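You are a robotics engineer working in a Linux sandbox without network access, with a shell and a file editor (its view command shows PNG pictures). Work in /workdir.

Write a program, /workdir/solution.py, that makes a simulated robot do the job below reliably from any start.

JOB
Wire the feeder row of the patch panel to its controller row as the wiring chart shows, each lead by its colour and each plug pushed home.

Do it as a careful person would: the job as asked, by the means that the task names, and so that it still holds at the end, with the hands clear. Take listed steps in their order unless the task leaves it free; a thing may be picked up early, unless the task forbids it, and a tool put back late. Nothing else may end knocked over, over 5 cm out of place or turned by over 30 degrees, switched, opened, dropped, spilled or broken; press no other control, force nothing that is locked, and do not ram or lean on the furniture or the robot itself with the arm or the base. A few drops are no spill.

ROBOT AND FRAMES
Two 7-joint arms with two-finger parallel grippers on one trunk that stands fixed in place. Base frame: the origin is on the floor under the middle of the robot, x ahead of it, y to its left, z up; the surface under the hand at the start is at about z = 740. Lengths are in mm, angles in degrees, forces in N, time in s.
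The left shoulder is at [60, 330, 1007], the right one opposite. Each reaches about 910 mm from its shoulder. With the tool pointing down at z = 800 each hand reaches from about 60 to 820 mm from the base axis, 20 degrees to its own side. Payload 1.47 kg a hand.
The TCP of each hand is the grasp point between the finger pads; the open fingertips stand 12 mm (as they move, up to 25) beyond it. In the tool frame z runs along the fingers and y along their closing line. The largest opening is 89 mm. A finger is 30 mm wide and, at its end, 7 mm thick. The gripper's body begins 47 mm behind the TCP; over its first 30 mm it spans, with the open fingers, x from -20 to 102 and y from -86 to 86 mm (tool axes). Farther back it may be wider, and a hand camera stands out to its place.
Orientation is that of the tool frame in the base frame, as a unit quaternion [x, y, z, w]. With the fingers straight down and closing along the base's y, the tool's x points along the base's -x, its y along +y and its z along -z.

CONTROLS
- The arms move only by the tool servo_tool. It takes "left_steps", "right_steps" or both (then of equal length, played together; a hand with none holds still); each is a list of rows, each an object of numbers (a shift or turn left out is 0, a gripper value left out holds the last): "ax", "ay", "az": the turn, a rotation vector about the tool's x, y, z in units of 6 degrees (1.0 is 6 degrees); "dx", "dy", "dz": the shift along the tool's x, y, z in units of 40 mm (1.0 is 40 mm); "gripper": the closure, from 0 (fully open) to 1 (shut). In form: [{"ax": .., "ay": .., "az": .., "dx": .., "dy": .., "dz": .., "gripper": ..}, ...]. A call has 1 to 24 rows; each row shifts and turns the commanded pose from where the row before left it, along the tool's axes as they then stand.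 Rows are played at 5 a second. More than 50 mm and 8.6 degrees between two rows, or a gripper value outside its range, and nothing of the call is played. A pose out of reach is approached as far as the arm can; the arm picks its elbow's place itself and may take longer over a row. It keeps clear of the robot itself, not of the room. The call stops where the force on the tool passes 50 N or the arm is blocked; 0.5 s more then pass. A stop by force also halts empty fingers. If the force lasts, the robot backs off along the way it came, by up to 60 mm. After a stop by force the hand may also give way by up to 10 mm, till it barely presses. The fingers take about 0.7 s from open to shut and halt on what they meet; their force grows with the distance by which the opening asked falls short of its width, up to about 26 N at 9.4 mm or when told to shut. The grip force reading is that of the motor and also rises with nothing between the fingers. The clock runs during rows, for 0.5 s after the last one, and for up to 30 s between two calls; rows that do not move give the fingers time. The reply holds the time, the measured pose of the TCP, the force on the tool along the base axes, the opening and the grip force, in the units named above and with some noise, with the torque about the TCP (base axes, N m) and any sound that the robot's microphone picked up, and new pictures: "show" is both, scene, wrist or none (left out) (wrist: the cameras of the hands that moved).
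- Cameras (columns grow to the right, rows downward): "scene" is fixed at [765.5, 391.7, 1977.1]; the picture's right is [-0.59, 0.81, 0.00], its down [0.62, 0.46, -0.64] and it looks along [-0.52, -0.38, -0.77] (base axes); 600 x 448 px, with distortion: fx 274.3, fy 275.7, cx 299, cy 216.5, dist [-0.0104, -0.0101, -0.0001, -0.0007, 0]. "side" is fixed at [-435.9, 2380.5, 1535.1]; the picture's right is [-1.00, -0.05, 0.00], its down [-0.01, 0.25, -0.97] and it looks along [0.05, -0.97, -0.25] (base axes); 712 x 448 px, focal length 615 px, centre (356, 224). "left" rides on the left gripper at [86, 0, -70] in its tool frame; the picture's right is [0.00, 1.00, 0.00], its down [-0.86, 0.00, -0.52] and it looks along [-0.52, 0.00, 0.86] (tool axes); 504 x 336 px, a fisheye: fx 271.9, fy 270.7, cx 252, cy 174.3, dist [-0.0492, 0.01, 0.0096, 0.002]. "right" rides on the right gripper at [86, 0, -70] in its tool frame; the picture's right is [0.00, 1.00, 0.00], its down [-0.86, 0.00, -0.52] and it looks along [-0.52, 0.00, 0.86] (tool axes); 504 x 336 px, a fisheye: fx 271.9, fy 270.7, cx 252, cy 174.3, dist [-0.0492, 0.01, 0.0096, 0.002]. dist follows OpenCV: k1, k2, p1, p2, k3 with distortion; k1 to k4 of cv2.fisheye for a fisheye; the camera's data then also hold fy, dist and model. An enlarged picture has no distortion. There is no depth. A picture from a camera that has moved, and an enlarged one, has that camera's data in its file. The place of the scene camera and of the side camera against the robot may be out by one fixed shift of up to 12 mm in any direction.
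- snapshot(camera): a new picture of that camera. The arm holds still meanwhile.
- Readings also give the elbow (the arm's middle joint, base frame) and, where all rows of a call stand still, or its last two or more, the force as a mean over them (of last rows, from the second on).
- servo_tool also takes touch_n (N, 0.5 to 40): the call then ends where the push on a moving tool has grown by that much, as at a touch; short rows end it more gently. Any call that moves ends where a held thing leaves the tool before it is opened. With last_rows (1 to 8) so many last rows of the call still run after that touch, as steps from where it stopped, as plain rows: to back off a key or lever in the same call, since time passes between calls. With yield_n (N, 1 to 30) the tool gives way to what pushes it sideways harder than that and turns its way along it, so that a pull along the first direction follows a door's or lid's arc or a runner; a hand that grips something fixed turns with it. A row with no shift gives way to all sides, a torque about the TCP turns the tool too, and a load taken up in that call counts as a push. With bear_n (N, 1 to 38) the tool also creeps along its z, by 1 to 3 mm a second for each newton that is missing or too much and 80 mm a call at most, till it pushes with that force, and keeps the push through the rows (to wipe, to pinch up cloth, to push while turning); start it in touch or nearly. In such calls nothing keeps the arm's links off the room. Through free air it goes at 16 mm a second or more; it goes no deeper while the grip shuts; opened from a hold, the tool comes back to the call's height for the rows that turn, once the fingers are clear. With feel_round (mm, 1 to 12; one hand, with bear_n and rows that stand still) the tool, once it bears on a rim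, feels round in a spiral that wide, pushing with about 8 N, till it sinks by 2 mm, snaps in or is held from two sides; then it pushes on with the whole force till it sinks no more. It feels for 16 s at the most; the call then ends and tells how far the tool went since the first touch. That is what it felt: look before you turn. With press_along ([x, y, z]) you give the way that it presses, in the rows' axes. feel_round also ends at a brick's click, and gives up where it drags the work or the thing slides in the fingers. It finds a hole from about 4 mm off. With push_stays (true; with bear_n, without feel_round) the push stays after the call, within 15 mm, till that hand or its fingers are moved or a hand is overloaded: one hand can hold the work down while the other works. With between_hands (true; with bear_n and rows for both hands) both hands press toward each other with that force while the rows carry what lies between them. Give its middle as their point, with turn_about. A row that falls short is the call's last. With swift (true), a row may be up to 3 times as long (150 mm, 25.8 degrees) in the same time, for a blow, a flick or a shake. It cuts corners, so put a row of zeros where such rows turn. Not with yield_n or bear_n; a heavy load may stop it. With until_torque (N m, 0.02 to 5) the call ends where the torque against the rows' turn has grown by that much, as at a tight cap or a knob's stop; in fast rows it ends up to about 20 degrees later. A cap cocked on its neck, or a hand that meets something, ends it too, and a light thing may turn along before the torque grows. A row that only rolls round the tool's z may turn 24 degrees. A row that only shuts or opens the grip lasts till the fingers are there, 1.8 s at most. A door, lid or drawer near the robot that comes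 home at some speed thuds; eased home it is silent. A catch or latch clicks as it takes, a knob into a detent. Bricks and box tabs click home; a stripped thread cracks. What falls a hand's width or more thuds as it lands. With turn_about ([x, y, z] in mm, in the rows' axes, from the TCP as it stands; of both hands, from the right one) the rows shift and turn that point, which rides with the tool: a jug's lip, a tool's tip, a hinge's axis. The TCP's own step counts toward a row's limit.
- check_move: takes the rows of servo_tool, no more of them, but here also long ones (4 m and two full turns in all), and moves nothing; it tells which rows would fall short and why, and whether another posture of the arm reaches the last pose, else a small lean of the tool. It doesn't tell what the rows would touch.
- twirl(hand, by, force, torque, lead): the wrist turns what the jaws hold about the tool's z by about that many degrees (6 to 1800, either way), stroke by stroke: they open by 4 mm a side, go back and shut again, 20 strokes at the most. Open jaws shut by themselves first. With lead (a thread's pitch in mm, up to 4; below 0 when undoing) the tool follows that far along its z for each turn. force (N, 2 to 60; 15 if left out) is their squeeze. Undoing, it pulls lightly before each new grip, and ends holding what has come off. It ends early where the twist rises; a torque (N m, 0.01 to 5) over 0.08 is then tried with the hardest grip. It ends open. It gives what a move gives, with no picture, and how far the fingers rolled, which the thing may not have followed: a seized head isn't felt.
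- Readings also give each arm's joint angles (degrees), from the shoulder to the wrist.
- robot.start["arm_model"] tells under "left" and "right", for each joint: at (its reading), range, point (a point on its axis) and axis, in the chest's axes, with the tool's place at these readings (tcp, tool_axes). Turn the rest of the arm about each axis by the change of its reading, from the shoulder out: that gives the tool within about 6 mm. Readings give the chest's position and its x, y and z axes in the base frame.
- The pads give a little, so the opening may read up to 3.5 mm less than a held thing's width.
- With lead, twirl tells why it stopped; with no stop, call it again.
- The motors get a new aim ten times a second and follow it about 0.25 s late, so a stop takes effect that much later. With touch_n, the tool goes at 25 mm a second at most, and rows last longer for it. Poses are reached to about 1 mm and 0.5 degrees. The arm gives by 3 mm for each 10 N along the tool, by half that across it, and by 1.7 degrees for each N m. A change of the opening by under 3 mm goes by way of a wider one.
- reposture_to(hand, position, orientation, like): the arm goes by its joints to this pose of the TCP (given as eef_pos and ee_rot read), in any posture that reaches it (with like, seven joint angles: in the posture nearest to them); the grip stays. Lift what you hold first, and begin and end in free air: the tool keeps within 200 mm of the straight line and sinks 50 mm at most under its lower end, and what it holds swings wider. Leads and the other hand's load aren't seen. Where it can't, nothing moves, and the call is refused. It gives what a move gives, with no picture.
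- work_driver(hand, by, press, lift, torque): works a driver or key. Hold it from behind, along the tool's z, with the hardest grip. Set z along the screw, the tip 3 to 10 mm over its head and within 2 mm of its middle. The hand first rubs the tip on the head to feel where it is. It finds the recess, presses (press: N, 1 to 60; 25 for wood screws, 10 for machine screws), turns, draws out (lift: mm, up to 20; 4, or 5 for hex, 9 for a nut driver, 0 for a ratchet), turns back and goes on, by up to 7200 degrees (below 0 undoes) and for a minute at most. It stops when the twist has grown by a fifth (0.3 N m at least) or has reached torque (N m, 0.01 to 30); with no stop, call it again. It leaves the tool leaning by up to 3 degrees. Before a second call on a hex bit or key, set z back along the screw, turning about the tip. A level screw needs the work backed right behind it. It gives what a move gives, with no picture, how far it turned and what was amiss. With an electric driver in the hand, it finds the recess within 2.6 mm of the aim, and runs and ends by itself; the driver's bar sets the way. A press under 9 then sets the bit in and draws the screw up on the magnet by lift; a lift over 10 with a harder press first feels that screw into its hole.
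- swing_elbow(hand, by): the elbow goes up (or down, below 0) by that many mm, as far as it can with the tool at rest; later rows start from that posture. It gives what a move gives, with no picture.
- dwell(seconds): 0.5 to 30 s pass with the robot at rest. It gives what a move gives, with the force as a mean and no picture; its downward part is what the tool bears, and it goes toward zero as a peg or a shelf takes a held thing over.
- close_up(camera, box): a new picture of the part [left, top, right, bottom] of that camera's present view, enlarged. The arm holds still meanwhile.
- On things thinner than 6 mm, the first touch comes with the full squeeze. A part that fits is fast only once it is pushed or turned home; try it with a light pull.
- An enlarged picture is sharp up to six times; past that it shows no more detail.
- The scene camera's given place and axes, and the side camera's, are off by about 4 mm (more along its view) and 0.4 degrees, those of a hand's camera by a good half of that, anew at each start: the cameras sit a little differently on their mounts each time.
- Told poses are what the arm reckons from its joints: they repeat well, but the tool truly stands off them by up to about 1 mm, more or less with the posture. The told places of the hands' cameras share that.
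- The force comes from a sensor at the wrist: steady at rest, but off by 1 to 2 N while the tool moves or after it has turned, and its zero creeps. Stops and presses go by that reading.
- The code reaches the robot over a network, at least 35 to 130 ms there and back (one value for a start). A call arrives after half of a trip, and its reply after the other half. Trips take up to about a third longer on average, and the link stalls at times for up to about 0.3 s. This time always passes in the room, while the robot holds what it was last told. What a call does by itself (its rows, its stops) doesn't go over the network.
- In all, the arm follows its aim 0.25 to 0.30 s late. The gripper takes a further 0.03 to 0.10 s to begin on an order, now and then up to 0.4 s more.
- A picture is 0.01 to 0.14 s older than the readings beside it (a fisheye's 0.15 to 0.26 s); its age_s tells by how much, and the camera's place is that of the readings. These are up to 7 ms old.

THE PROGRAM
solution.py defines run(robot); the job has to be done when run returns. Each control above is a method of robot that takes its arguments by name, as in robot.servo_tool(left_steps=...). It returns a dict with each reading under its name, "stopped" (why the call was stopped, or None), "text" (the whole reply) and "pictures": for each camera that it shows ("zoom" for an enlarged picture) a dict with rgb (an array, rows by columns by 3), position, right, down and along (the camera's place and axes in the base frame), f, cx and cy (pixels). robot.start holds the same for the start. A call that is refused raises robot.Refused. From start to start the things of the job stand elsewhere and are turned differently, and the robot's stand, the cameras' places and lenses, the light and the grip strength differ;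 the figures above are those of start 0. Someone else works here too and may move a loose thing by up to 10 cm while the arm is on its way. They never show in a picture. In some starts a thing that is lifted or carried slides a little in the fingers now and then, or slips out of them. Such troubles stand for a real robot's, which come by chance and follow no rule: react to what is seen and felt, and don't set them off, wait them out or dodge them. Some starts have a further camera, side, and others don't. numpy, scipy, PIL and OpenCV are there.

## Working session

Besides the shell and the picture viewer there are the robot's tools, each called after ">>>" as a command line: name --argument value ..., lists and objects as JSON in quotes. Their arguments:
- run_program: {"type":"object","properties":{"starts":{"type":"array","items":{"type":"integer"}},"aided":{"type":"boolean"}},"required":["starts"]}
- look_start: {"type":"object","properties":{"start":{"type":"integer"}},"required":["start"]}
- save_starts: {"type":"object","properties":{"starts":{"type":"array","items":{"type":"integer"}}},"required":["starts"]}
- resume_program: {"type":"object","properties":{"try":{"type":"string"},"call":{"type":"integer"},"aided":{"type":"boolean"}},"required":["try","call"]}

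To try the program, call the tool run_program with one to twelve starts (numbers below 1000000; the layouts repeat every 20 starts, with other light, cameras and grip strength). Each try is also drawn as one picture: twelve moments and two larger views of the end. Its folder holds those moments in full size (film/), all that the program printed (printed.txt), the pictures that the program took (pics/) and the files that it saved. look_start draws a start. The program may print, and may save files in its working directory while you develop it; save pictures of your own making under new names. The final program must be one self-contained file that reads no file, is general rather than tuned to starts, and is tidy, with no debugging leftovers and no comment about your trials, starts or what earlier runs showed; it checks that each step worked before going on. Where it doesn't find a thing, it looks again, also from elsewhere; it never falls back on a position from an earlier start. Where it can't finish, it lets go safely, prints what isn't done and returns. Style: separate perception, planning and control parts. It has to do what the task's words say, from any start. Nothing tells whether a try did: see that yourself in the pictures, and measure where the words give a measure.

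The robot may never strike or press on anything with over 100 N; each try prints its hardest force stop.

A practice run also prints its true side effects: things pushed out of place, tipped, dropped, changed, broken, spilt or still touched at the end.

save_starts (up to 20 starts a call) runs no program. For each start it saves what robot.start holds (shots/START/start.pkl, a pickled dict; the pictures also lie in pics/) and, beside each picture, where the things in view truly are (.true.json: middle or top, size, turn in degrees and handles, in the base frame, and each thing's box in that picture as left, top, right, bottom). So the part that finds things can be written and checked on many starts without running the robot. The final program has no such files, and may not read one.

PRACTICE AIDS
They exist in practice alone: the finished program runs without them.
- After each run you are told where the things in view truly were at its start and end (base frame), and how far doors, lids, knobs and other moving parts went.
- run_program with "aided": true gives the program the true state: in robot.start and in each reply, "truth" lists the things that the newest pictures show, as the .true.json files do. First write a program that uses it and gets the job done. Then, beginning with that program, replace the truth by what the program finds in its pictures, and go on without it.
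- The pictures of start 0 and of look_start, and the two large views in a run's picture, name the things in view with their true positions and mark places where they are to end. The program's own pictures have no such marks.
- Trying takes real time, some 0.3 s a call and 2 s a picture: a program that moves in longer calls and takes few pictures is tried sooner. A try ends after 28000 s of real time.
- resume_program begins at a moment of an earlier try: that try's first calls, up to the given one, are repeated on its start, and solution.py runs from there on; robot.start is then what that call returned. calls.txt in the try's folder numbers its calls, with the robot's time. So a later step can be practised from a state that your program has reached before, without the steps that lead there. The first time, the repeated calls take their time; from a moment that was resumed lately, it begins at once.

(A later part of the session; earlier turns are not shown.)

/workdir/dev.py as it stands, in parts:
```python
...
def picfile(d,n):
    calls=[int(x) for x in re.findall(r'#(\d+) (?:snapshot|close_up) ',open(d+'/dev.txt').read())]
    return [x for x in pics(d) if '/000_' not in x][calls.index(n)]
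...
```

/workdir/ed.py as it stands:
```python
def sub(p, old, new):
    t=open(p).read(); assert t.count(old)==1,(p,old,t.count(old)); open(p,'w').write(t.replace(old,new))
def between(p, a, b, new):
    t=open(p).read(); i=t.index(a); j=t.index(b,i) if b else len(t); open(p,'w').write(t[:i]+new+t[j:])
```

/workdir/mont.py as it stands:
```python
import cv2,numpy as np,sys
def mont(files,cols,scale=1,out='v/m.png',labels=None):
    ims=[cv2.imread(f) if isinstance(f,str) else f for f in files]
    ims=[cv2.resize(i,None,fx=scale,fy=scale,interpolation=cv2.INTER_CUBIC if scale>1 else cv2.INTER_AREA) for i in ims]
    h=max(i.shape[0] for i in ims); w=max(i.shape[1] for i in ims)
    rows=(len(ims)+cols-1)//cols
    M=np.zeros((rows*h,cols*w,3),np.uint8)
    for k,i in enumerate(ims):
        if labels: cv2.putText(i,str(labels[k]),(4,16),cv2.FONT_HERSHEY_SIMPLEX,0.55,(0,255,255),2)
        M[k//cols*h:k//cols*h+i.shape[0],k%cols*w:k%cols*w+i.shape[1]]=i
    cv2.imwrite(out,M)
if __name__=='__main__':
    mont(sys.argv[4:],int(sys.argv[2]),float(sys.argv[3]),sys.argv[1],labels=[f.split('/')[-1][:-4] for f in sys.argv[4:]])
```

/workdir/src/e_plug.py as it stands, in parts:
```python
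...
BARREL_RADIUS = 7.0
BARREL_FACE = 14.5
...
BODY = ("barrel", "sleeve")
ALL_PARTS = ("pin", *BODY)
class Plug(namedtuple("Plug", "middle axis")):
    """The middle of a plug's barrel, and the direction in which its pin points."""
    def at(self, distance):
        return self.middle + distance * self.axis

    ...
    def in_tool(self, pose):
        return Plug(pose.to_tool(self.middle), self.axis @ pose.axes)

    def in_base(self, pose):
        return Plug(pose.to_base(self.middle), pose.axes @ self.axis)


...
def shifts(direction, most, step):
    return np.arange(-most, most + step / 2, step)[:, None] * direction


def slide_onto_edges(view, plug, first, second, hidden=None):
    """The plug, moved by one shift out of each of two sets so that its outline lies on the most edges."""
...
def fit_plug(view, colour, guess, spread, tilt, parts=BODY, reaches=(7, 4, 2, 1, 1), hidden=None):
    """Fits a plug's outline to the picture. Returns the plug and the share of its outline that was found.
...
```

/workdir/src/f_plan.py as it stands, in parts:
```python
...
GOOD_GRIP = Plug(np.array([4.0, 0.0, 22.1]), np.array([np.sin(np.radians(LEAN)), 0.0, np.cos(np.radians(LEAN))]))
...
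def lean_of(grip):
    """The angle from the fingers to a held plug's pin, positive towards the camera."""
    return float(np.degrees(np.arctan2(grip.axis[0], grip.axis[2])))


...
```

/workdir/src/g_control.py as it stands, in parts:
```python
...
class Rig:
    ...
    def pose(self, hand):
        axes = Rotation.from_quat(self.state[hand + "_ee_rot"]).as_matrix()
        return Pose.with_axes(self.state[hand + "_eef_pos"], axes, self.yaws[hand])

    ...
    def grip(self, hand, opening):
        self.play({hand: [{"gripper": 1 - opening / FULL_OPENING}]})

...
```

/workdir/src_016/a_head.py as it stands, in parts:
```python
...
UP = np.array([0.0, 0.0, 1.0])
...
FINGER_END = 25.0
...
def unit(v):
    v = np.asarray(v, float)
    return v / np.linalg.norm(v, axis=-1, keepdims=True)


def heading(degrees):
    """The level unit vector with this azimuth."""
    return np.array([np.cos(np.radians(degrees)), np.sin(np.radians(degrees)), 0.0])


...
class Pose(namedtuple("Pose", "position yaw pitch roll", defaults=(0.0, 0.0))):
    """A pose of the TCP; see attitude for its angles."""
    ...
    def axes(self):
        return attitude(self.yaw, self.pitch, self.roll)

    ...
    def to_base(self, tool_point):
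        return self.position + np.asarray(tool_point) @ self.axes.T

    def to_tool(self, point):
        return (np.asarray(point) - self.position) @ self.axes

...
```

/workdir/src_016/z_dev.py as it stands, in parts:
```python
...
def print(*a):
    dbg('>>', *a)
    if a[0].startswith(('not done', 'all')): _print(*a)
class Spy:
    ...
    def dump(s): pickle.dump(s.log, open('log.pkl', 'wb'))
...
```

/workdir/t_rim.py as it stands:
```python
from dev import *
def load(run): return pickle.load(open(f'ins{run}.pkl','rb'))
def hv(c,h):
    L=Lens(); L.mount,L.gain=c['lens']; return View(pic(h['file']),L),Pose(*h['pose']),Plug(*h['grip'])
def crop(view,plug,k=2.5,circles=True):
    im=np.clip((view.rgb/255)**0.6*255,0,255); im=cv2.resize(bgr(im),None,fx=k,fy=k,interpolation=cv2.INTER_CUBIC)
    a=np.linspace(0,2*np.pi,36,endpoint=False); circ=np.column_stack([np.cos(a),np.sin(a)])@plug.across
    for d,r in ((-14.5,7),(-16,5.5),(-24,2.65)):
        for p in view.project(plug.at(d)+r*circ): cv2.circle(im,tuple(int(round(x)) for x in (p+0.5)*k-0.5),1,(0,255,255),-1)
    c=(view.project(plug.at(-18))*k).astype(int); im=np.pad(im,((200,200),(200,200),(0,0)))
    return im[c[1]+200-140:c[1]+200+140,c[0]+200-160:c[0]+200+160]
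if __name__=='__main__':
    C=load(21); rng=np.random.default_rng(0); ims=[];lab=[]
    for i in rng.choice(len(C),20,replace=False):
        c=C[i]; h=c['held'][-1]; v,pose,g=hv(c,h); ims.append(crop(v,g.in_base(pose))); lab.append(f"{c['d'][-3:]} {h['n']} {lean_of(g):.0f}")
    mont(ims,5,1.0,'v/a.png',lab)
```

```bash
cd /workdir && cat t_fit2.py
```

```text
import dev
from dev import *
import time
from multiprocessing import Pool
from t_rim import load,hv
_outline=dev.outline
def rims(view,plug):
    eye=view.position-plug.middle
    front=unit(eye-(eye@plug.axis)*plug.axis); side=np.cross(plug.axis,front)
    P=[];N=[]
    for d,r in ((-14.5,7),(-16,5.5)):
        a=np.arcsin(np.arange(-5,5.1,0.7)/r)[:,None]
        pts=plug.at(d)+r*(np.cos(a)*front+np.sin(a)*side)
        t=view.project(pts+0.01*(np.cos(a)*side-np.sin(a)*front))-view.project(pts)
        P.append(pts);N.append(unit(t[:,::-1]*[1,-1]))
    return np.concatenate(P),np.concatenate(N)
RIM=[False]
def outline2(view,plug,parts,hidden=None):
    p,n,o=_outline(view,plug,parts,hidden)
    if RIM[0]:
        a,b=rims(view,plug); p=np.concatenate([p,a]); n=np.concatenate([n,b]); o=np.concatenate([o,['rim']*len(a)])
    return p,n,o
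dev.outline=outline2
def edge_score(view,plug,hidden,smooth):
    points,normals,_=outline2(view,plug,ALL_PARTS,hidden); px=view.project(points)[None]
    step=view.sample(px+1.5*normals,smooth)-view.sample(px-1.5*normals,smooth)
    return float(np.minimum(np.linalg.norm(step,axis=-1)/0.2,1).mean())
def multi(view,grip,pose,rim,turns,tilt=0.1,pen=0.002):
    RIM[0]=rim
    x,y,z=pose.axes.T; plug,hidden=grip.in_base(pose),behind_fingers(pose); fits=[]
    smooth=np.log(cv2.GaussianBlur(view.rgb,(0,0),1.2)+20)
    for t in turns:
        g=Plug(plug.middle,Rotation.from_rotvec(t*y,degrees=True).apply(plug.axis))
        g=slide_onto_edges(view,g,shifts(y,3,0.3),shifts(g.axis,9,0.3),hidden)
        g=slide_onto_edges(view,g,shifts(unit(g.middle-view.position),8,0.7),shifts(g.axis,3,0.2),hidden)
        p,s=fit_plug(view,None,g,[3*x,0.7*y,3*z],[tilt*y,0.02*x],ALL_PARTS,(1.2,0.8,0.6,0.6),hidden)
        fits.append((edge_score(view,p,hidden,smooth)-pen*abs(t),p,s))
    RIM[0]=False
    _,p,s=max(fits,key=lambda f:f[0]); return p.in_tool(pose),s
V={'old':lambda v,g,p:multi(v,g,p,False,(0,)),'rim':lambda v,g,p:multi(v,g,p,True,(0,)),
   'rimM':lambda v,g,p:multi(v,g,p,True,(0,-7,7,-15),0.1),
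   'M':lambda v,g,p:multi(v,g,p,False,(0,-7,7,-15),0.1)}
def one(c):
    out={}; st=c['steps'][1] if c['steps'][1:] and c['steps'][1][0]=='felt' else c['steps'][0]; pose=Pose(*st[4])
    v,hp,_=hv(c,c['held'][-1]); g0=Plug(*c['held'][-2]['grip']) if len(c['held'])>1 else GOOD_GRIP
    for k,f in V.items():
        g,s=f(v,g0,hp)
        out[k]=((pose.to_base(g.tip)-c['hole'])@heading(pose.yaw),lean_of(g),s,g.middle[0],g.middle[2],-pose.pitch)
    return out
if __name__=='__main__':
    C=load(15)+load(16)+load(21)
    S=[c for c in C if c['held'][-1]['sup']>0.5 and c['steps'][1:] and c['steps'][1][1]>3.5 and not (c['d'].endswith('015_start28') and c['col']=='white')]
    t=time.time(); R=Pool(2).map(one,S); print(len(S),time.time()-t)
    pickle.dump((S,R),open('fit2.pkl','wb'))
    felt=np.array([c['steps'][1][0]=='felt' for c in S]); grp=np.array([c['d']+c['hand'] for c in S])
    for k in V:
        a=np.array([r[k] for r in R]); e=a[:,0].copy()
        for g in set(grp): e[grp==g]-=np.median(e[grp==g])
        print(k,'felt',felt.sum(),a[felt,0].mean().round(2),a[felt,0].std().round(2),'direct',a[~felt,0].mean().round(2),a[~felt,0].std().round(2),'within',e.std().round(2),np.sort(np.abs(e))[-4:],'lean',a[:,1].mean().round(1),a[:,1].std().round(1),'sup',a[:,2].mean().round(2),a[:,2].min().round(2))
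```

```bash
cd /workdir && cat > t_fit4.py <<'E'
import dev
from dev import *
import time
from multiprocessing import Pool
from t_rim import load,hv
def hid(pose,y0,zend=FINGER_END,half=BARREL_RADIUS-1.5):
    def hidden(points):
        local=pose.to_tool(points); return (local[:,2]<zend)&(np.abs(local[:,1]-y0)>half)
    return hidden
def fit(view,grip,pose,rel,zend=FINGER_END,sx=3,tilt=0.1):
    x,y,z=pose.axes.T; plug=grip.in_base(pose)
    hidden=hid(pose,grip.middle[1]*rel,zend)
    plug=slide_onto_edges(view,plug,shifts(y,3,0.3),shifts(plug.axis,9,0.3),hidden)
    hidden=hid(pose,pose.to_tool(plug.middle)[1]*rel,zend)
    plug=slide_onto_edges(view,plug,shifts(unit(plug.middle-view.position),8,0.7),shifts(plug.axis,3,0.2),hidden)
    p,s=fit_plug(view,None,plug,[sx*x,0.7*y,3*z],[tilt*y,0.02*x],ALL_PARTS,(1.2,0.8,0.6,0.6),hidden)
    return p.in_tool(pose),s
V={'old':lambda v,g,p:fit(v,g,p,0),'rel':lambda v,g,p:fit(v,g,p,1),'rel22':lambda v,g,p:fit(v,g,p,1,22),'rel28':lambda v,g,p:fit(v,g,p,1,28)}
def one(c):
    out={}; st=c['steps'][1] if c['steps'][1:] and c['steps'][1][0]=='felt' else c['steps'][0]; pose=Pose(*st[4])
    v,hp,_=hv(c,c['held'][-1]); g0=Plug(*c['held'][-2]['grip']) if len(c['held'])>1 else GOOD_GRIP
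    for k,f in V.items():
        g,s=f(v,g0,hp)
        out[k]=((pose.to_base(g.tip)-c['hole'])@heading(pose.yaw),lean_of(g),s,g.middle[0],g.middle[2],g.middle[1])
    return out
if __name__=='__main__':
    C=load(15)+load(16)+load(21)
    S=[c for c in C if c['held'][-1]['sup']>0.5 and c['steps'][1:] and c['steps'][1][1]>3.5 and not (c['d'].endswith('015_start28') and c['col']=='white')]
    t=time.time(); R=Pool(2).map(one,S); print(len(S),time.time()-t)
    pickle.dump((S,R),open('fit4.pkl','wb'))
    felt=np.array([c['steps'][1][0]=='felt' for c in S]); grp=np.array([c['d']+c['hand'] for c in S])
    for k in V:
        a=np.array([r[k] for r in R]); e=a[:,0].copy()
        for g in set(grp): e[grp==g]-=np.median(e[grp==g])
        print(k,'felt',felt.sum(),a[felt,0].mean().round(2),a[felt,0].std().round(2),'direct',a[~felt,0].mean().round(2),a[~felt,0].std().round(2),'within',e.std().round(2),np.sort(np.abs(e))[-4:],'lean',a[:,1].mean().round(1),a[:,1].std().round(1),'sup',a[:,2].mean().round(2),a[:,2].min().round(2))
        for lo,hi in ((0,0.5),(0.5,1),(1,1.5),(1.5,2),(2,5)):
            m=(np.abs(a[:,5])>=lo)&(np.abs(a[:,5])<hi); print('   |y|',lo,m.sum(),'felt',felt[m].mean().round(2),'e',a[m,0].mean().round(2),a[m,0].std().round(2),'x',a[m,3].mean().round(1),'z',a[m,4].mean().round(1),'lean',a[m,1].mean().round(1))
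E
python3 t_fit4.py
```

```text
539 78.6259331703186
old felt 159 -0.83 1.55 direct -0.18 0.68 within 0.9 [4.19 4.61 5.19 5.25] lean 37.3 1.6 sup 0.88 0.67
   |y| 0 159 felt 0.23 e -0.2 0.88 x 3.5 z 23.1 lean 37.0
   |y| 0.5 178 felt 0.29 e -0.16 0.85 x 3.8 z 22.8 lean 37.0
   |y| 1 94 felt 0.28 e -0.25 0.8 x 3.7 z 23.0 lean 36.9
   |y| 1.5 71 felt 0.39 e -1.03 1.24 x 2.6 z 24.6 lean 38.6
   |y| 2 37 felt 0.43 e -1.17 1.73 x 2.6 z 24.5 lean 38.2
rel felt 159 -0.72 1.57 direct -0.17 0.71 within 0.97 [4.66 4.89 5.43 5.61] lean 37.2 1.4 sup 0.89 0.67
   |y| 0 157 felt 0.24 e -0.26 0.91 x 3.4 z 23.2 lean 37.1
   |y| 0.5 174 felt 0.28 e -0.34 1.01 x 3.6 z 23.0 lean 37.1
   |y| 1 111 felt 0.31 e -0.35 0.92 x 3.6 z 23.1 lean 37.0
   |y| 1.5 71 felt 0.35 e -0.22 1.06 x 3.4 z 23.5 lean 37.7
   |y| 2 26 felt 0.54 e -0.92 2.19 x 2.6 z 24.3 lean 37.6
rel22 felt 159 -0.88 1.67 direct -0.37 0.91 within 1.09 [4.95 5.13 5.35 5.94] lean 37.3 1.5 sup 0.84 0.68
   |y| 0 158 felt 0.24 e -0.46 1.07 x 3.3 z 23.5 lean 37.2
   |y| 0.5 171 felt 0.28 e -0.47 1.1 x 3.5 z 23.2 lean 37.3
   |y| 1 110 felt 0.27 e -0.56 1.11 x 3.5 z 23.3 lean 37.1
   |y| 1.5 72 felt 0.4 e -0.44 1.26 x 3.2 z 23.7 lean 37.8
   |y| 2 28 felt 0.5 e -1.14 2.18 x 2.5 z 24.5 lean 38.0
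rel28 felt 159 -0.42 1.34 direct 0.02 0.64 within 0.85 [4.84 5.07 5.19 5.67] lean 37.1 1.5 sup 0.93 0.7
   |y| 0 159 felt 0.24 e -0.03 0.7 x 3.6 z 23.0 lean 37.0
   |y| 0.5 179 felt 0.28 e -0.16 0.89 x 3.8 z 22.8 lean 37.0
   |y| 1 106 felt 0.29 e -0.13 0.8 x 3.8 z 22.8 lean 36.8
   |y| 1.5 71 felt 0.39 e -0.08 1.0 x 3.5 z 23.2 lean 37.7
   |y| 2 24 felt 0.46 e -0.23 2.07 x 3.2 z 23.6 lean 37.3
```

```bash
cd /workdir && python3 - <<'E'
from ed import *
between('t_fit4.py',"V={","def one","V={'rel%d'%z:(lambda v,g,p,z=z:fit(v,g,p,1,z)) for z in (28,30,32,35,45)}\n")
sub('t_fit4.py',"for lo,hi in ((0,0.5),(0.5,1),(1,1.5),(1.5,2),(2,5)):","print('  felt pct',np.percentile(a[felt,0],[5,25,50,75,95]),'direct>1.5',(np.abs(a[~felt,0])>1.5).sum())\n        for lo,hi in ((0,1.5),(1.5,5)):")
E
python3 t_fit4.py
```

```text
539 83.00163435935974
rel28 felt 159 -0.42 1.34 direct 0.02 0.64 within 0.85 [4.84 5.07 5.19 5.67] lean 37.1 1.5 sup 0.93 0.7
  felt pct [-2.4  -1.08 -0.26  0.29  1.3 ] direct>1.5 9
   |y| 0 444 felt 0.27 e -0.11 0.81 x 3.7 z 22.9 lean 37.0
   |y| 1.5 95 felt 0.41 e -0.11 1.35 x 3.4 z 23.3 lean 37.6
rel30 felt 159 -0.37 1.29 direct 0.07 0.6 within 0.82 [4.47 4.88 5.08 5.55] lean 37.1 1.5 sup 0.93 0.71
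  felt pct [-2.19 -1.05 -0.25  0.33  1.23] direct>1.5 10
   |y| 0 445 felt 0.27 e -0.08 0.78 x 3.7 z 22.9 lean 37.0
   |y| 1.5 94 felt 0.4 e 0.01 1.29 x 3.5 z 23.2 lean 37.5
rel32 felt 159 -0.36 1.37 direct 0.09 0.69 within 0.88 [4.12 4.48 4.84 6.88] lean 37.1 1.4 sup 0.92 0.64
  felt pct [-2.47 -1.   -0.14  0.42  1.25] direct>1.5 15
   |y| 0 446 felt 0.27 e -0.05 0.82 x 3.7 z 22.8 lean 37.0
   |y| 1.5 93 felt 0.4 e 0.01 1.49 x 3.5 z 23.3 lean 37.6
rel35 felt 159 -0.34 1.37 direct 0.1 0.77 within 0.94 [4.48 4.65 5.15 5.25] lean 37.1 1.5 sup 0.92 0.62
  felt pct [-2.73 -0.98 -0.11  0.43  1.31] direct>1.5 26
   |y| 0 446 felt 0.27 e -0.05 0.88 x 3.7 z 22.8 lean 37.0
   |y| 1.5 93 felt 0.4 e 0.03 1.45 x 3.5 z 23.2 lean 37.6
rel45 felt 159 -0.34 1.36 direct 0.09 0.83 within 0.97 [4.33 5.14 5.26 5.71] lean 37.1 1.5 sup 0.92 0.62
  felt pct [-2.83 -0.94 -0.11  0.42  1.31] direct>1.5 25
   |y| 0 446 felt 0.27 e -0.06 0.93 x 3.7 z 22.8 lean 37.0
   |y| 1.5 93 felt 0.4 e 0.06 1.42 x 3.5 z 23.2 lean 37.6
```

```bash
cd /workdir && cp -r src src_021 && python3 - <<'E'
from ed import *
between('src/e_sight.py','def behind_fingers','def missing_plugs','''def beside_fingers(pose, plug):
    """A test of which points on a held plug's outline the hand's camera cannot tell from the fingers."""
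    middle = pose.to_tool(plug.middle)[1]

    def hidden(points):
        local = pose.to_tool(points)
        return (local[:, 2] < FINGER_END + 5) & (np.abs(local[:, 1] - middle) > BARREL_RADIUS - 1.5)
    return hidden


def refine_held(view, grip, pose):
    """Where a plug, given in the tool's frame, now sits between the pads, and the share of its outline found."""
    x, y, z = pose.axes.T
    plug = grip.in_base(pose)
    plug = slide_onto_edges(view, plug, shifts(y, 3, 0.3), shifts(plug.axis, 9, 0.3), beside_fingers(pose, plug))
    hidden, ray = beside_fingers(pose, plug), unit(plug.middle - view.position)
    plug = slide_onto_edges(view, plug, shifts(ray, 8, 0.7), shifts(plug.axis, 3, 0.2), hidden)
    plug, support = fit_plug(view, None, plug, [3 * x, 0.7 * y, 3 * z], [0.1 * y, 0.02 * x], ALL_PARTS,
                             (1.2, 0.8, 0.6, 0.6), hidden)
    return plug.in_tool(pose), support


def gap_under(view, hole, pose):
    """How far the barrel of a plug that is held in this hole stands off the panel."""
    y = pose.axes[:, 1]
    guesses = [Plug(hole + (BARREL_FACE + gap) * UP, -UP) for gap in (0, 2, 4)]
    fits = [fit_plug(view, None, guess, [0.7 * y, 2 * UP], [0.01 * y], BODY, (2, 1.2, 0.8, 0.6),
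                     beside_fingers(pose, guess)) for guess in guesses]
    plug, _ = max(fits, key=lambda fit: fit[1])
    return plug.at(BARREL_FACE)[2] - hole[2]


''')
E
cat t_rim.py | head -12; cat > t_gap2.py <<'E'
from dev import *
from t_rim import load,hv
C=load(16)+load(21); D=[]
for c in C:
    if c['gap']:
        v,hp,_=hv(c,{**c['gap'],'grip':tuple(GOOD_GRIP)}); g=gap_under(v,c['hole'],hp); D.append((c['gap']['val'],g))
        if abs(g-c['gap']['val'])>0.7 or g>1: print(c['d'],c['col'],c['row'],c['gap']['val'],round(g,2),c['gap']['file'])
D=np.array(D); print(len(D),D.mean(0),D.std(0),D.max(0))
E
python3 t_gap2.py
```

```text
from dev import *
def load(run): return pickle.load(open(f'ins{run}.pkl','rb'))
def hv(c,h):
    L=Lens(); L.mount,L.gain=c['lens']; return View(pic(h['file']),L),Pose(*h['pose']),Plug(*h['grip'])
def crop(view,plug,k=2.5,circles=True):
    im=np.clip((view.rgb/255)**0.6*255,0,255); im=cv2.resize(bgr(im),None,fx=k,fy=k,interpolation=cv2.INTER_CUBIC)
    a=np.linspace(0,2*np.pi,36,endpoint=False); circ=np.column_stack([np.cos(a),np.sin(a)])@plug.across
    for d,r in ((-14.5,7),(-16,5.5),(-24,2.65)):
        for p in view.project(plug.at(d)+r*circ): cv2.circle(im,tuple(int(round(x)) for x in (p+0.5)*k-0.5),1,(0,255,255),-1)
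    c=(view.project(plug.at(-18))*k).astype(int); im=np.pad(im,((200,200),(200,200),(0,0)))
    return im[c[1]+200-140:c[1]+200+140,c[0]+200-160:c[0]+200+160]
if __name__=='__main__':
runs/016_start31 green 0 -0.14 -1.09 runs/016_start31/pics/254_zoom.png
runs/016_start31 yellow 1 -0.04 -0.77 runs/016_start31/pics/411_zoom.png
runs/016_start32 purple 1 1.13 -1.07 runs/016_start32/pics/194_zoom.png
runs/016_start32 green 1 -0.25 -0.99 runs/016_start32/pics/419_zoom.png
runs/016_start38 blue 1 0.15 -0.7 runs/016_start38/pics/185_zoom.png
runs/016_start39 purple 1 2.65 -0.94 runs/016_start39/pics/204_zoom.png
runs/016_start39 orange 1 -0.27 -0.99 runs/016_start39/pics/360_zoom.png
runs/016_start39 blue 0 -0.11 -1.08 runs/016_start39/pics/605_zoom.png
runs/016_start45 blue 0 -0.24 -1.03 runs/016_start45/pics/101_zoom.png
runs/016_start45 red 0 -0.2 -1.32 runs/016_start45/pics/175_zoom.png
runs/016_start45 purple 1 0.19 -0.74 runs/016_start45/pics/681_zoom.png
runs/016_start48 purple 0 0.28 -0.66 runs/016_start48/pics/578_zoom.png
runs/021_start101 red 0 -0.04 -0.98 runs/021_start101/pics/467_zoom.png
runs/021_start101 red 1 -1.17 0.16 runs/021_start101/pics/485_zoom.png
runs/021_start101 blue 0 -0.18 -1.21 runs/021_start101/pics/539_zoom.png
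runs/021_start101 blue 1 -0.08 -1.07 runs/021_start101/pics/557_zoom.png
runs/021_start103 green 0 1.6 -1.06 runs/021_start103/pics/303_zoom.png
runs/021_start103 orange 0 3.41 -0.31 runs/021_start103/pics/401_zoom.png
runs/021_start103 white 0 4.1 0.17 runs/021_start103/pics/1116_zoom.png
runs/021_start105 green 0 0.26 -0.67 runs/021_start105/pics/250_zoom.png
runs/021_start105 purple 0 1.43 1.43 runs/021_start105/pics/504_zoom.png
runs/021_start112 yellow 1 0.26 -1.02 runs/021_start112/pics/602_zoom.png
runs/021_start112 blue 1 -0.92 -0.06 runs/021_start112/pics/878_zoom.png
runs/021_start113 purple 1 2.59 2.63 runs/021_start113/pics/219_zoom.png
runs/021_start113 orange 0 -0.97 0.04 runs/021_start113/pics/437_zoom.png
runs/021_start113 green 1 -1.19 -0.19 runs/021_start113/pics/538_zoom.png
runs/021_start113 blue 0 -0.9 0.1 runs/021_start113/pics/690_zoom.png
runs/021_start114 blue 0 -0.38 -1.24 runs/021_start114/pics/134_zoom.png
runs/021_start114 purple 0 -0.17 -1.1 runs/021_start114/pics/553_zoom.png
runs/021_start115 red 0 0.15 -0.55 runs/021_start115/pics/174_zoom.png
runs/021_start116 green 0 0.22 -0.83 runs/021_start116/pics/492_zoom.png
runs/021_start118 blue 0 -0.7 0.03 runs/021_start118/pics/166_zoom.png
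runs/021_start118 green 0 1.75 -0.11 runs/021_start118/pics/348_zoom.png
runs/021_start118 green 0 -0.51 -1.3 runs/021_start118/pics/401_zoom.png
357 [-0.16 -0.25] [0.6 0.5] [4.1  2.63]
```

```bash
cd /workdir && python3 - <<'E'
from dev import *
F=['runs/021_start103/pics/303_zoom.png','runs/021_start103/pics/401_zoom.png','runs/021_start103/pics/1116_zoom.png','runs/021_start118/pics/348_zoom.png','runs/016_start39/pics/204_zoom.png','runs/021_start105/pics/504_zoom.png','runs/021_start113/pics/219_zoom.png','runs/021_start101/pics/467_zoom.png']
mont([cv2.imread(f)[:300,100:404] for f in F],4,1.3,'v/a.png',[f[9:].replace('/pics','') for f in F])
E
```

```text
(no output)
```

View /workdir/v/a.png

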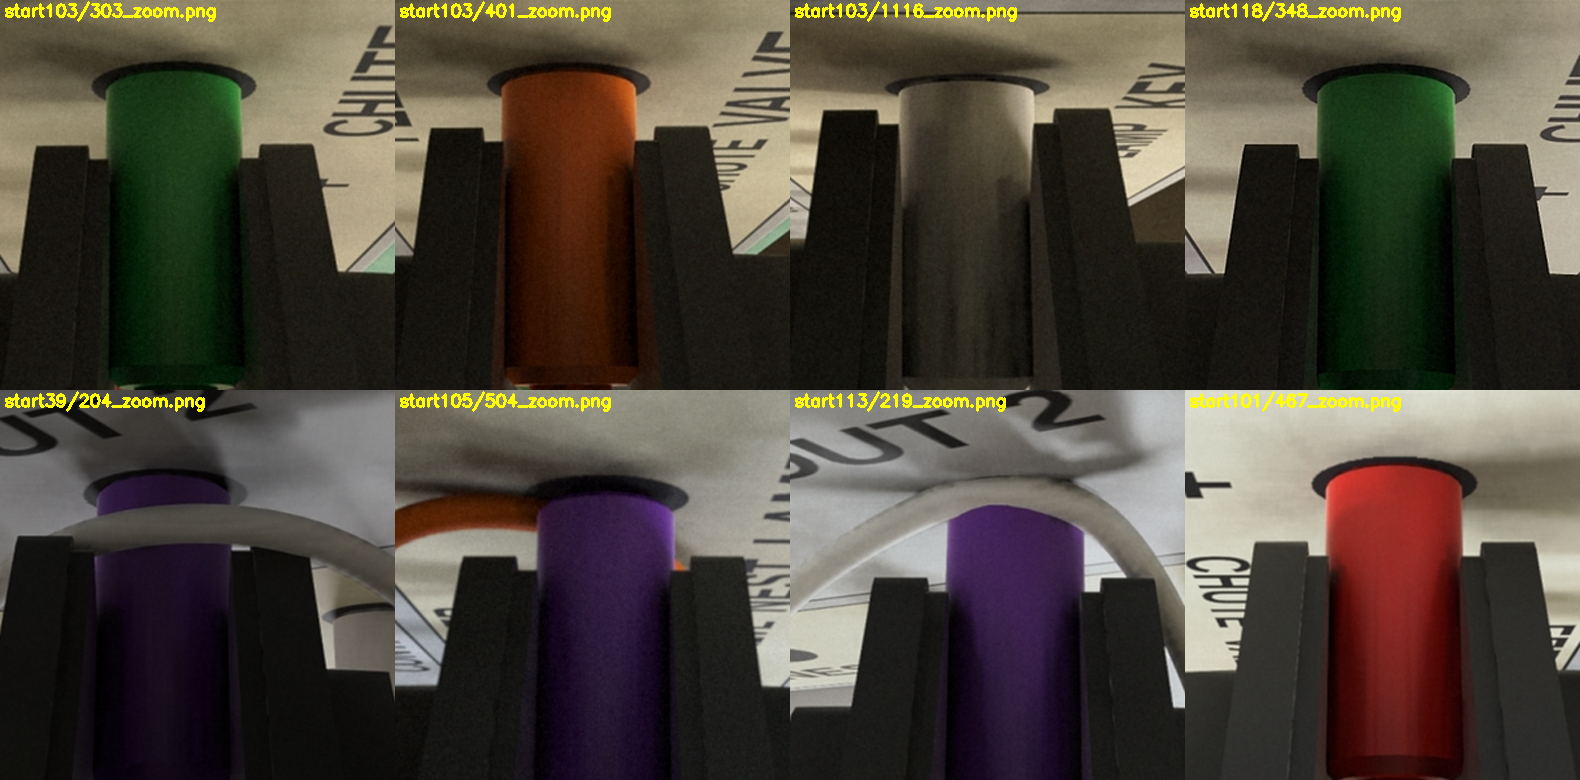

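```bash
cd /workdir && grep -n -B28 -A6 "^gap 1.43" runs/021_start105/dev.txt | cut -c1-170; grep -n -A40 "^gap 2.59" runs/021_start113/dev.txt | grep -v "#" | cut -c1-170
```

```text
731-  #441 t=743.5 servo R n=1  p=[291.9, 10.0, 816.3] F=[-2.7, -2.8, 22.2] op=14.1 J=[26, -1, 26, 152, 94, 22, 54]
732-pushed 14.0 [-3.  -2.7 22. ] [ -0.16   0.93 -14.49] []
733-  #442 t=745.6 servo R n=7  p=[289.2, 8.6, 830.9] F=[0.1, 0.4, -0.2] op=14.1 J=[26, -5, 26, 153, 88, 24, 61]
734-  #443 t=747.6 servo R n=6  p=[292.6, 10.7, 927.2] F=[0.1, 0.2, 0.0] op=14.1 J=[24, -23, 24, 153, 66, 37, 87]
735-  #444 close_up right [175, 146, 317, 288]
736-held right [ 4.54 -1.16 21.97] 38.4 tip [23.17 -1.18 45.49] 0.86
737->> purple lead: a plug would not go home
738-STEP purple set() {'right': Plug(middle=array([ 4.54, -1.16, 21.97]), axis=array([ 0.62, -0.  ,  0.78])), 'left': Plug(middle=array([ 2.  ,  2.29, 25.39]), axis=array
739-  #445 close_up right [175, 145, 318, 288]
740-held right [ 4.63 -1.07 22.06] 38.4 tip [23.26 -1.09 45.57] 0.88
741-  #446 t=751.8 servo R n=15  p=[291.1, 9.7, 832.7] F=[-0.1, 0.2, 0.2] op=14.1 J=[28, -5, 24, 153, 92, 24, 57]
742-  #447 close_up right [167, 131, 324, 288]
743-held right [ 4.19 -0.89 22.14] 38.7 tip [22.95 -0.87 45.55] 0.88
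744-hole [-0.2   0.26  0.57]
745-  #448 t=753.3 servo R n=3  p=[291.9, 8.7, 832.7] F=[-0.4, 0.1, 0.3] op=14.1 J=[28, -5, 24, 153, 94, 24, 56]
746-  #449 t=754.6 servo R n=7 {'touch_n': 9} p=[291.7, 8.7, 831.5] F=[0.5, -0.2, 0.1] op=14.1 J=[28, -5, 24, 153, 94, 24, 56]
747-       ["stopped in row 3 (right hand): the force on the tool changed by as much as was asked; the commanded pose now lies on the row's line, as far along as the tool
748-entered -1.8 [ 0.9 -0.3 -0.2] [ 0.12 -0.01  1.23]
749-  #450 t=768.8 servo R n=3 {'bear_n': 14, 'feel_round': 4} p=[291.4, 8.6, 817.4] F=[-0.5, -0.5, 4.0] op=14.1 J=[28, -1, 24, 152, 100, 24, 48]
750-       ['the right tool went since the first touch: [-0.1, 0.0, -3.7]', 'heard: snap', 'stopped in row 3 (right hand): it sank and bears again, or is held from two si
751-felt 12.2 [-0.1 -0.6  3.7] [ -0.13   0.5  -12.74]
752-  #451 t=769.9 servo R n=2  p=[291.4, 8.5, 817.2] F=[-2.7, -3.3, 11.3] op=14.1 J=[28, -1, 24, 152, 100, 24, 48]
753-pushed 12.3 [-2.3 -3.4 11. ] [ -0.05   0.62 -12.88] ['heard: snap']
754-  #452 t=771.1 servo R n=2  p=[291.2, 8.4, 815.7] F=[-2.7, -3.1, 12.0] op=14.1 J=[28, -1, 24, 152, 101, 24, 47]
755-pushed 13.8 [-2.3 -3.2 11.7] [ -0.17   0.61 -14.36] ['heard: snap']
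756-  #453 t=772.2 servo R n=2  p=[291.2, 8.4, 815.7] F=[-4.1, -4.3, 17.8] op=14.1 J=[28, -1, 24, 152, 101, 24, 46]
757-pushed 13.8 [-3.7 -4.4 17.5] [ -0.03   0.74 -14.32] ['heard: snap']
758-  #454 close_up right [180, 166, 312, 298]
759:gap 1.43 1
760-  #455 t=774.4 servo R n=1  p=[291.2, 8.5, 817.1] F=[0.1, 0.0, 0.1] op=26.9 J=[28, -1, 24, 152, 100, 24, 47]
761-  #456 t=776.1 servo R n=4  p=[290.1, -37.9, 861.6] F=[0.3, 0.0, 0.3] op=26.9 J=[24, -19, 20, 161, 83, 33, 63]
762-  #457 t=780.7 servo R n=19  p=[380.3, -338.8, 1051.4] F=[0.4, 0.1, -0.1] op=26.9 J=[13, -32, -11, 132, -6, 80, 5]
763-  #458 t=781.9 repos R n=0  p=[380.0, -339.4, 1050.4] F=[-0.1, 0.2, 0.5] op=26.9 J=[-1, -31, 0, 132, 0, 79, -1]
764-STEP purple {0} {'left': Plug(middle=array([ 2.  ,  2.29, 25.39]), axis=array([ 0.62, -0.01,  0.79]))} []
765-  #459 t=784.6 servo L n=10  p=[369.9, -16.6, 890.8] F=[0.0, -0.5, -0.1] op=14.1 J=[10, 18, 25, 113, 28, 70, 51]
300:gap 2.59 1
302-       ['heard: pop']
305-held right [ 5.   -0.53 22.97] 40.9 tip [24.64 -0.28 45.65] 0.88
306->> purple lead: a plug would not go home
307-STEP purple {0} {'right': Plug(middle=array([ 5.  , -0.53, 22.97]), axis=array([0.65, 0.01, 0.76]))} []
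310-held right [ 5.01 -0.59 22.52] 41.6 tip [24.92 -0.33 44.96] 0.85
313-held right [ 4.79 -0.48 22.86] 41.0 tip [24.46 -0.21 45.51] 0.83
314-hole [-0.17  0.48  1.03]
317-entered 5.7 [-0.2 -0.2  3.5] [ 0.38 -0.31 -6.76]
319-pushed 8.5 [-1.1 -0.7  7.4] [ 0.39 -0.39 -9.54] []
321-pushed 10.1 [-2.1 -0.8 11.6] [  0.54  -0.35 -11.12] []
323-pushed 11.7 [-1.5 -0.7 13.4] [  0.29  -0.19 -12.74] []
325-       ['heard: snap']
326-pushed 14.5 [-2.9 -0.1 12.7] [ -0.46   0.44 -15.52] ['heard: snap']
328-gap -0.53 1
333-STEP yellow set() {} []
334-candidate yellow 1.0 Plug(middle=array([ 604.85, -341.81,  748.43]), axis=array([-0., -1.,  0.]))
338-confirm Plug(middle=array([ 604.44, -347.32,  749.44]), axis=array([-0.03, -1.  ,  0.05])) 1.0 0.0
340-confirm Plug(middle=array([ 644.33, -348.55,  748.95]), axis=array([-0.04, -1.  ,  0.06])) 0.99 0.0
```

```bash
cd /workdir && grep -c "would not go home\|did not find its hole" runs/01[3-6]_*/dev.txt runs/021_*/dev.txt | grep -v ":0"; grep -H "would not go home\|did not find its hole" runs/01[3-6]_*/dev.txt runs/021_*/dev.txt | sed 's/.dev.txt:>>//' | uniq -c; ls runs; cat src/x_sweep2.py
```

```text
runs/013_start0/dev.txt:6
runs/015_start23/dev.txt:1
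runs/015_start25/dev.txt:1
runs/015_start27/dev.txt:1
runs/015_start28/dev.txt:20
runs/016_start32/dev.txt:1
runs/016_start39/dev.txt:4
runs/016_start45/dev.txt:6
runs/021_start103/dev.txt:4
runs/021_start105/dev.txt:1
runs/021_start112/dev.txt:2
runs/021_start113/dev.txt:1
runs/021_start118/dev.txt:2
runs/021_start119/dev.txt:1
      6 runs/013_start0 yellow lead: a plug would not go home
      1 runs/015_start23 green lead: a plug would not go home
      1 runs/015_start25 red lead: a plug would not go home
      1 runs/015_start27 yellow lead: a plug would not go home
      1 runs/015_start28 white lead: a pin did not find its hole
     19 runs/015_start28 white lead: a plug would not go home
      1 runs/016_start32 orange lead: a plug would not go home
      1 runs/016_start39 purple lead: a plug would not go home
      1 runs/016_start39 green lead: a plug would not go home
      2 runs/016_start39 red lead: a plug would not go home
      1 runs/016_start45 purple lead: a pin did not find its hole
      5 runs/016_start45 purple lead: a plug would not go home
      1 runs/021_start103 green lead: a plug would not go home
      1 runs/021_start103 orange lead: a plug would not go home
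      1 runs/021_start103 yellow lead: a plug would not go home
      1 runs/021_start103 white lead: a plug would not go home
      1 runs/021_start105 purple lead: a plug would not go home
      2 runs/021_start112 purple lead: a plug would not go home
      1 runs/021_start113 purple lead: a plug would not go home
      2 runs/021_start118 green lead: a plug would not go home
      1 runs/021_start119 orange lead: a plug would not go home
002_start0
003_start0
004_start0
005_start0
006_start0
007_start0
008_start0
008_start18
008_start4
009_start0
010_start0
010_start1
010_start2
010_start3
010_start4
010_start5
010_start6
010_start7
010_start8
010_start9
011_start1
011_start12
011_start13
011_start15
011_start19
011_start5
011_start6
011_start8
012_start0
012_start1
012_start19
012_start8
013_start0
013_start15
013_start19
013_start5
013_start6
013_start8
014_start5
014_start8
015_start20
015_start21
015_start22
015_start23
015_start24
015_start25
015_start26
015_start27
015_start28
015_start29
015_start30
015_start35
016_start31
016_start32
016_start33
016_start34
016_start36
016_start37
016_start38
016_start39
016_start43
016_start45
016_start48
016_start49
017_start39
018_start45
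019_start45
020_start45
021_start101
021_start103
021_start105
021_start108
021_start109
021_start112
021_start113
021_start114
021_start115
021_start116
021_start118
021_start119
c = {'hand': 'right', 'hole': [291.352759804676, 21.09473889370806, 781.29], 'socket': [291.142759804676, 20.664738893708062, 780.51], 'grip': [[2.84, 1.23, 22.32], [0.5682251598730388, 0.0069986676582603005, 0.8228433546783183]], 'yaw': -90.25866993338673}
BOX = [170, 129, 330, 289]
def run(robot):
    rig = Rig.__new__(Rig); rig.robot = robot; rig.state = robot.start; rig.sounds = []; hand = c['hand']; yaw = c['yaw']; rig.yaws = {hand: yaw}
    socket, grip = np.array(c['socket']), Plug(*map(np.array, c['grip']))
    def go(*places):
        rig.move({hand: [upright(grip, socket + a * heading(yaw) + b * heading(yaw + 90) + h * UP, yaw) for a, b, h in places]}, step=13, settle=True)
        robot.close_up(camera=hand, box=[152, 60, 352, 260]); _print(places[-1], rig.force(hand))
    hole = socket + [0, 0, 0.7]
    depth = lambda: socket[2] - rig.pose(hand).to_base(grip.tip)[2]
    for a, b in ((35, 0), (15, -25), (25, 20), (35, 0)):
        go((a, b, 60), (a, b, 2.5), (0, 0, 2.5))
        unloaded = rig.force(hand); since = len(rig.sounds)
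        rig.move({hand: upright(grip, hole - 8 * UP, yaw)}, step=1.5, touch_n=9)
        if depth() < 3.5: rig.feel_for_hole(hand); _print('felt')
        for _ in range(12):
            load, pose = rig.force(hand) - unloaded, rig.pose(hand)
            _print(round(depth(), 1), load, rig.sounds[since:])
            if rig.heard("snap", since) and load[2] > SEATING_PUSH: break
            if load[2] > MOST_PUSH - 4 or depth() > 20: break
            stride = min(4.0 if depth() < 6.5 else 2.5, (MOST_PUSH - 3 - load[2]) / STIFFNESS)
            rig.move({hand: pose.shifted(0.15 * load * [1, 1, 0] - stride * UP)}, step=1.5)
        robot.close_up(camera=hand, box=[152, 60, 352, 260])
        pose = rig.pose(hand)
        rig.move({hand: pose.shifted(25 * UP)}, step=4)
        rig.move({hand: pose.shifted(70 * UP)}, step=25, settle=True)
```

```bash
cd /workdir && grep -n "STEP purple\|close_up" runs/021_start105/dev.txt | sed -n '/STEP purple/,$p' | cut -c1-60 | head -40; python3 - <<'E'
import cv2
im=cv2.imread('/workdir/runs/021_start105/film.png'); print(im.shape)
cv2.imwrite('/workdir/v/a.png',im[int(im.shape[0]*0.5):])
E
```

```text
652:STEP purple set() {} []
656:  #398 close_up left [203, 56, 303, 156]
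658:  #399 close_up left [198, 16, 298, 116]
662:  #401 close_up left [198, 83, 309, 193]
667:STEP purple set() {'left': Plug(middle=array([-0.21, -0.
673:  #409 close_up right [198, 51, 289, 143]
676:  #411 close_up right [199, 52, 290, 143]
679:  #413 close_up right [186, 169, 310, 293]
683:  #416 close_up right [178, 148, 319, 289]
685:STEP purple set() {'left': Plug(middle=array([-0.21, -0.
689:STEP purple set() {'right': Plug(middle=array([ 4.59, -1
693:  #421 close_up left [207, 55, 300, 148]
696:  #423 close_up left [207, 54, 302, 149]
699:  #425 close_up left [191, 168, 315, 292]
703:  #428 close_up left [183, 141, 321, 279]
705:STEP purple set() {'right': Plug(middle=array([ 4.59, -1
708:  #430 close_up right [176, 146, 317, 287]
711:  #432 close_up right [165, 127, 327, 289]
735:  #444 close_up right [175, 146, 317, 288]
738:STEP purple set() {'right': Plug(middle=array([ 4.54, -1
739:  #445 close_up right [175, 145, 318, 288]
742:  #447 close_up right [167, 131, 324, 288]
758:  #454 close_up right [180, 166, 312, 298]
764:STEP purple {0} {'left': Plug(middle=array([ 2.  ,  2.29
766:  #460 close_up left [189, 140, 325, 277]
769:  #462 close_up left [178, 122, 331, 275]
788:  #471 close_up left [189, 160, 321, 292]
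798:  #478 close_up left [209, 61, 302, 154]
800:  #479 close_up left [232, 93, 321, 181]
802:  #480 close_up left [117, 242, 201, 326]
806:  #482 close_up left [198, 83, 309, 194]
817:  #490 close_up right [211, 46, 299, 134]
820:  #492 close_up right [210, 45, 300, 136]
823:  #494 close_up right [189, 169, 312, 292]
827:  #497 close_up right [178, 148, 319, 289]
837:  #502 close_up left [213, 55, 304, 146]
840:  #504 close_up left [192, 163, 315, 286]
844:  #507 close_up left [183, 141, 321, 279]
849:  #509 close_up right [176, 147, 316, 287]
852:  #511 close_up right [166, 128, 326, 288]
(1000, 1280, 3)
```

View /workdir/v/a.png

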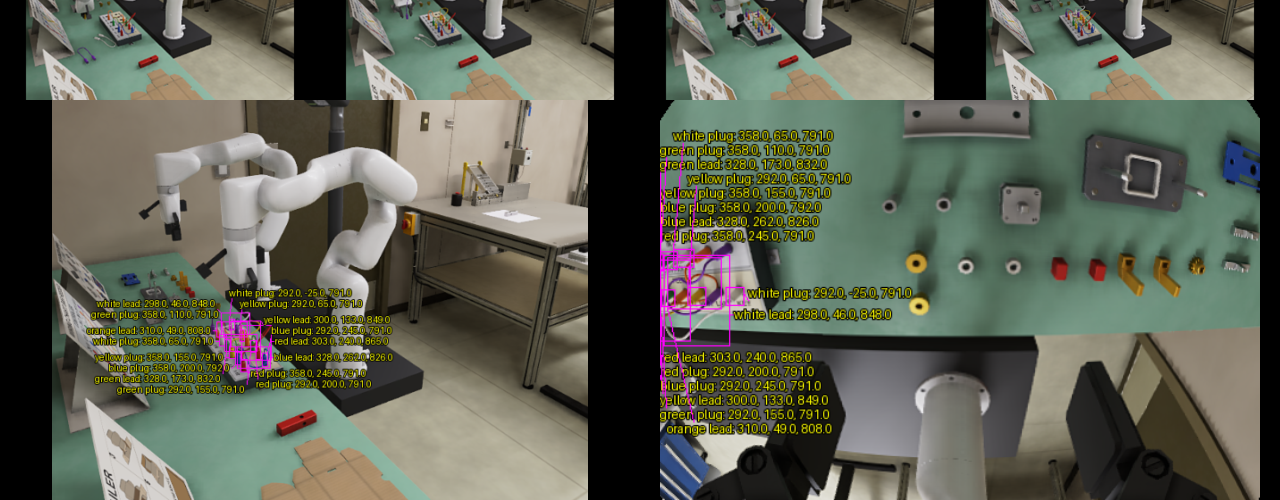

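```bash
cd /workdir && python3 - <<'E'
from dev import *
d='runs/021_start105'
fin=[int(x) for x in re.findall(r'#(\d+) snapshot',open(d+'/dev.txt').read())][-2:]
ims=[cv2.imread(picfile(d,n)) for n in (430,432,447,454)]
big=[cv2.resize(cv2.imread(picfile(d,n))[40:240,130:400],(680,504),interpolation=cv2.INTER_CUBIC)[:,88:592] for n in fin]
mont(ims+big,3,1.0,'v/a.png',['430','432','447','454']+[str(n) for n in fin])
E
cat runs/020_start45/printed.txt | head -50
```

```text
(0, 0, 2.5) [ 0.  -0.3  0.4]
5.9 [-1.6  1.7  3. ] []
9.2 [-1.5  1.   3.9] []
10.7 [-2.4  0.2  7.6] []
11.6 [-2.6 -0.4 10.9] []
13.0 [-2.8 -1.1 12.5] []
14.4 [-3.9 -2.2 17. ] ['heard: snap']
(0, 0, 2.5) [-0.1  0.  -0.1]
5.7 [-1.4  0.8  4.1] []
9.2 [-1.1  0.9  5.2] []
10.5 [-1.9 -0.2  7.5] []
11.9 [-2.  -0.9 11.6] []
13.2 [-2.6 -0.8 13.5] []
14.5 [-3.2 -2.  17.5] ['heard: snap']
(0, 0, 2.5) [0.1 0.1 0. ]
5.8 [-1.5  1.   3.2] []
9.7 [-1.4  0.6  4.8] []
10.7 [-0.8  0.1  7.8] []
11.8 [-1.3 -0.2 10. ] []
13.3 [-2.3 -0.8 12.8] []
14.9 [-3.3 -1.9 15.9] ['heard: snap']
(0, 0, 2.5) [-0.2 -0.2  0.1]
felt
14.4 [ 0.2 -0.2  0.4] []
14.4 [-1.  -1.3  4.7] []
14.4 [-3.4 -3.9 13.3] []
14.3 [-3.  -4.7 17.3] []
14.5 [-3.6 -3.6 18.7] []
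14.8 [-2.7 -3.8 20.2] []
```

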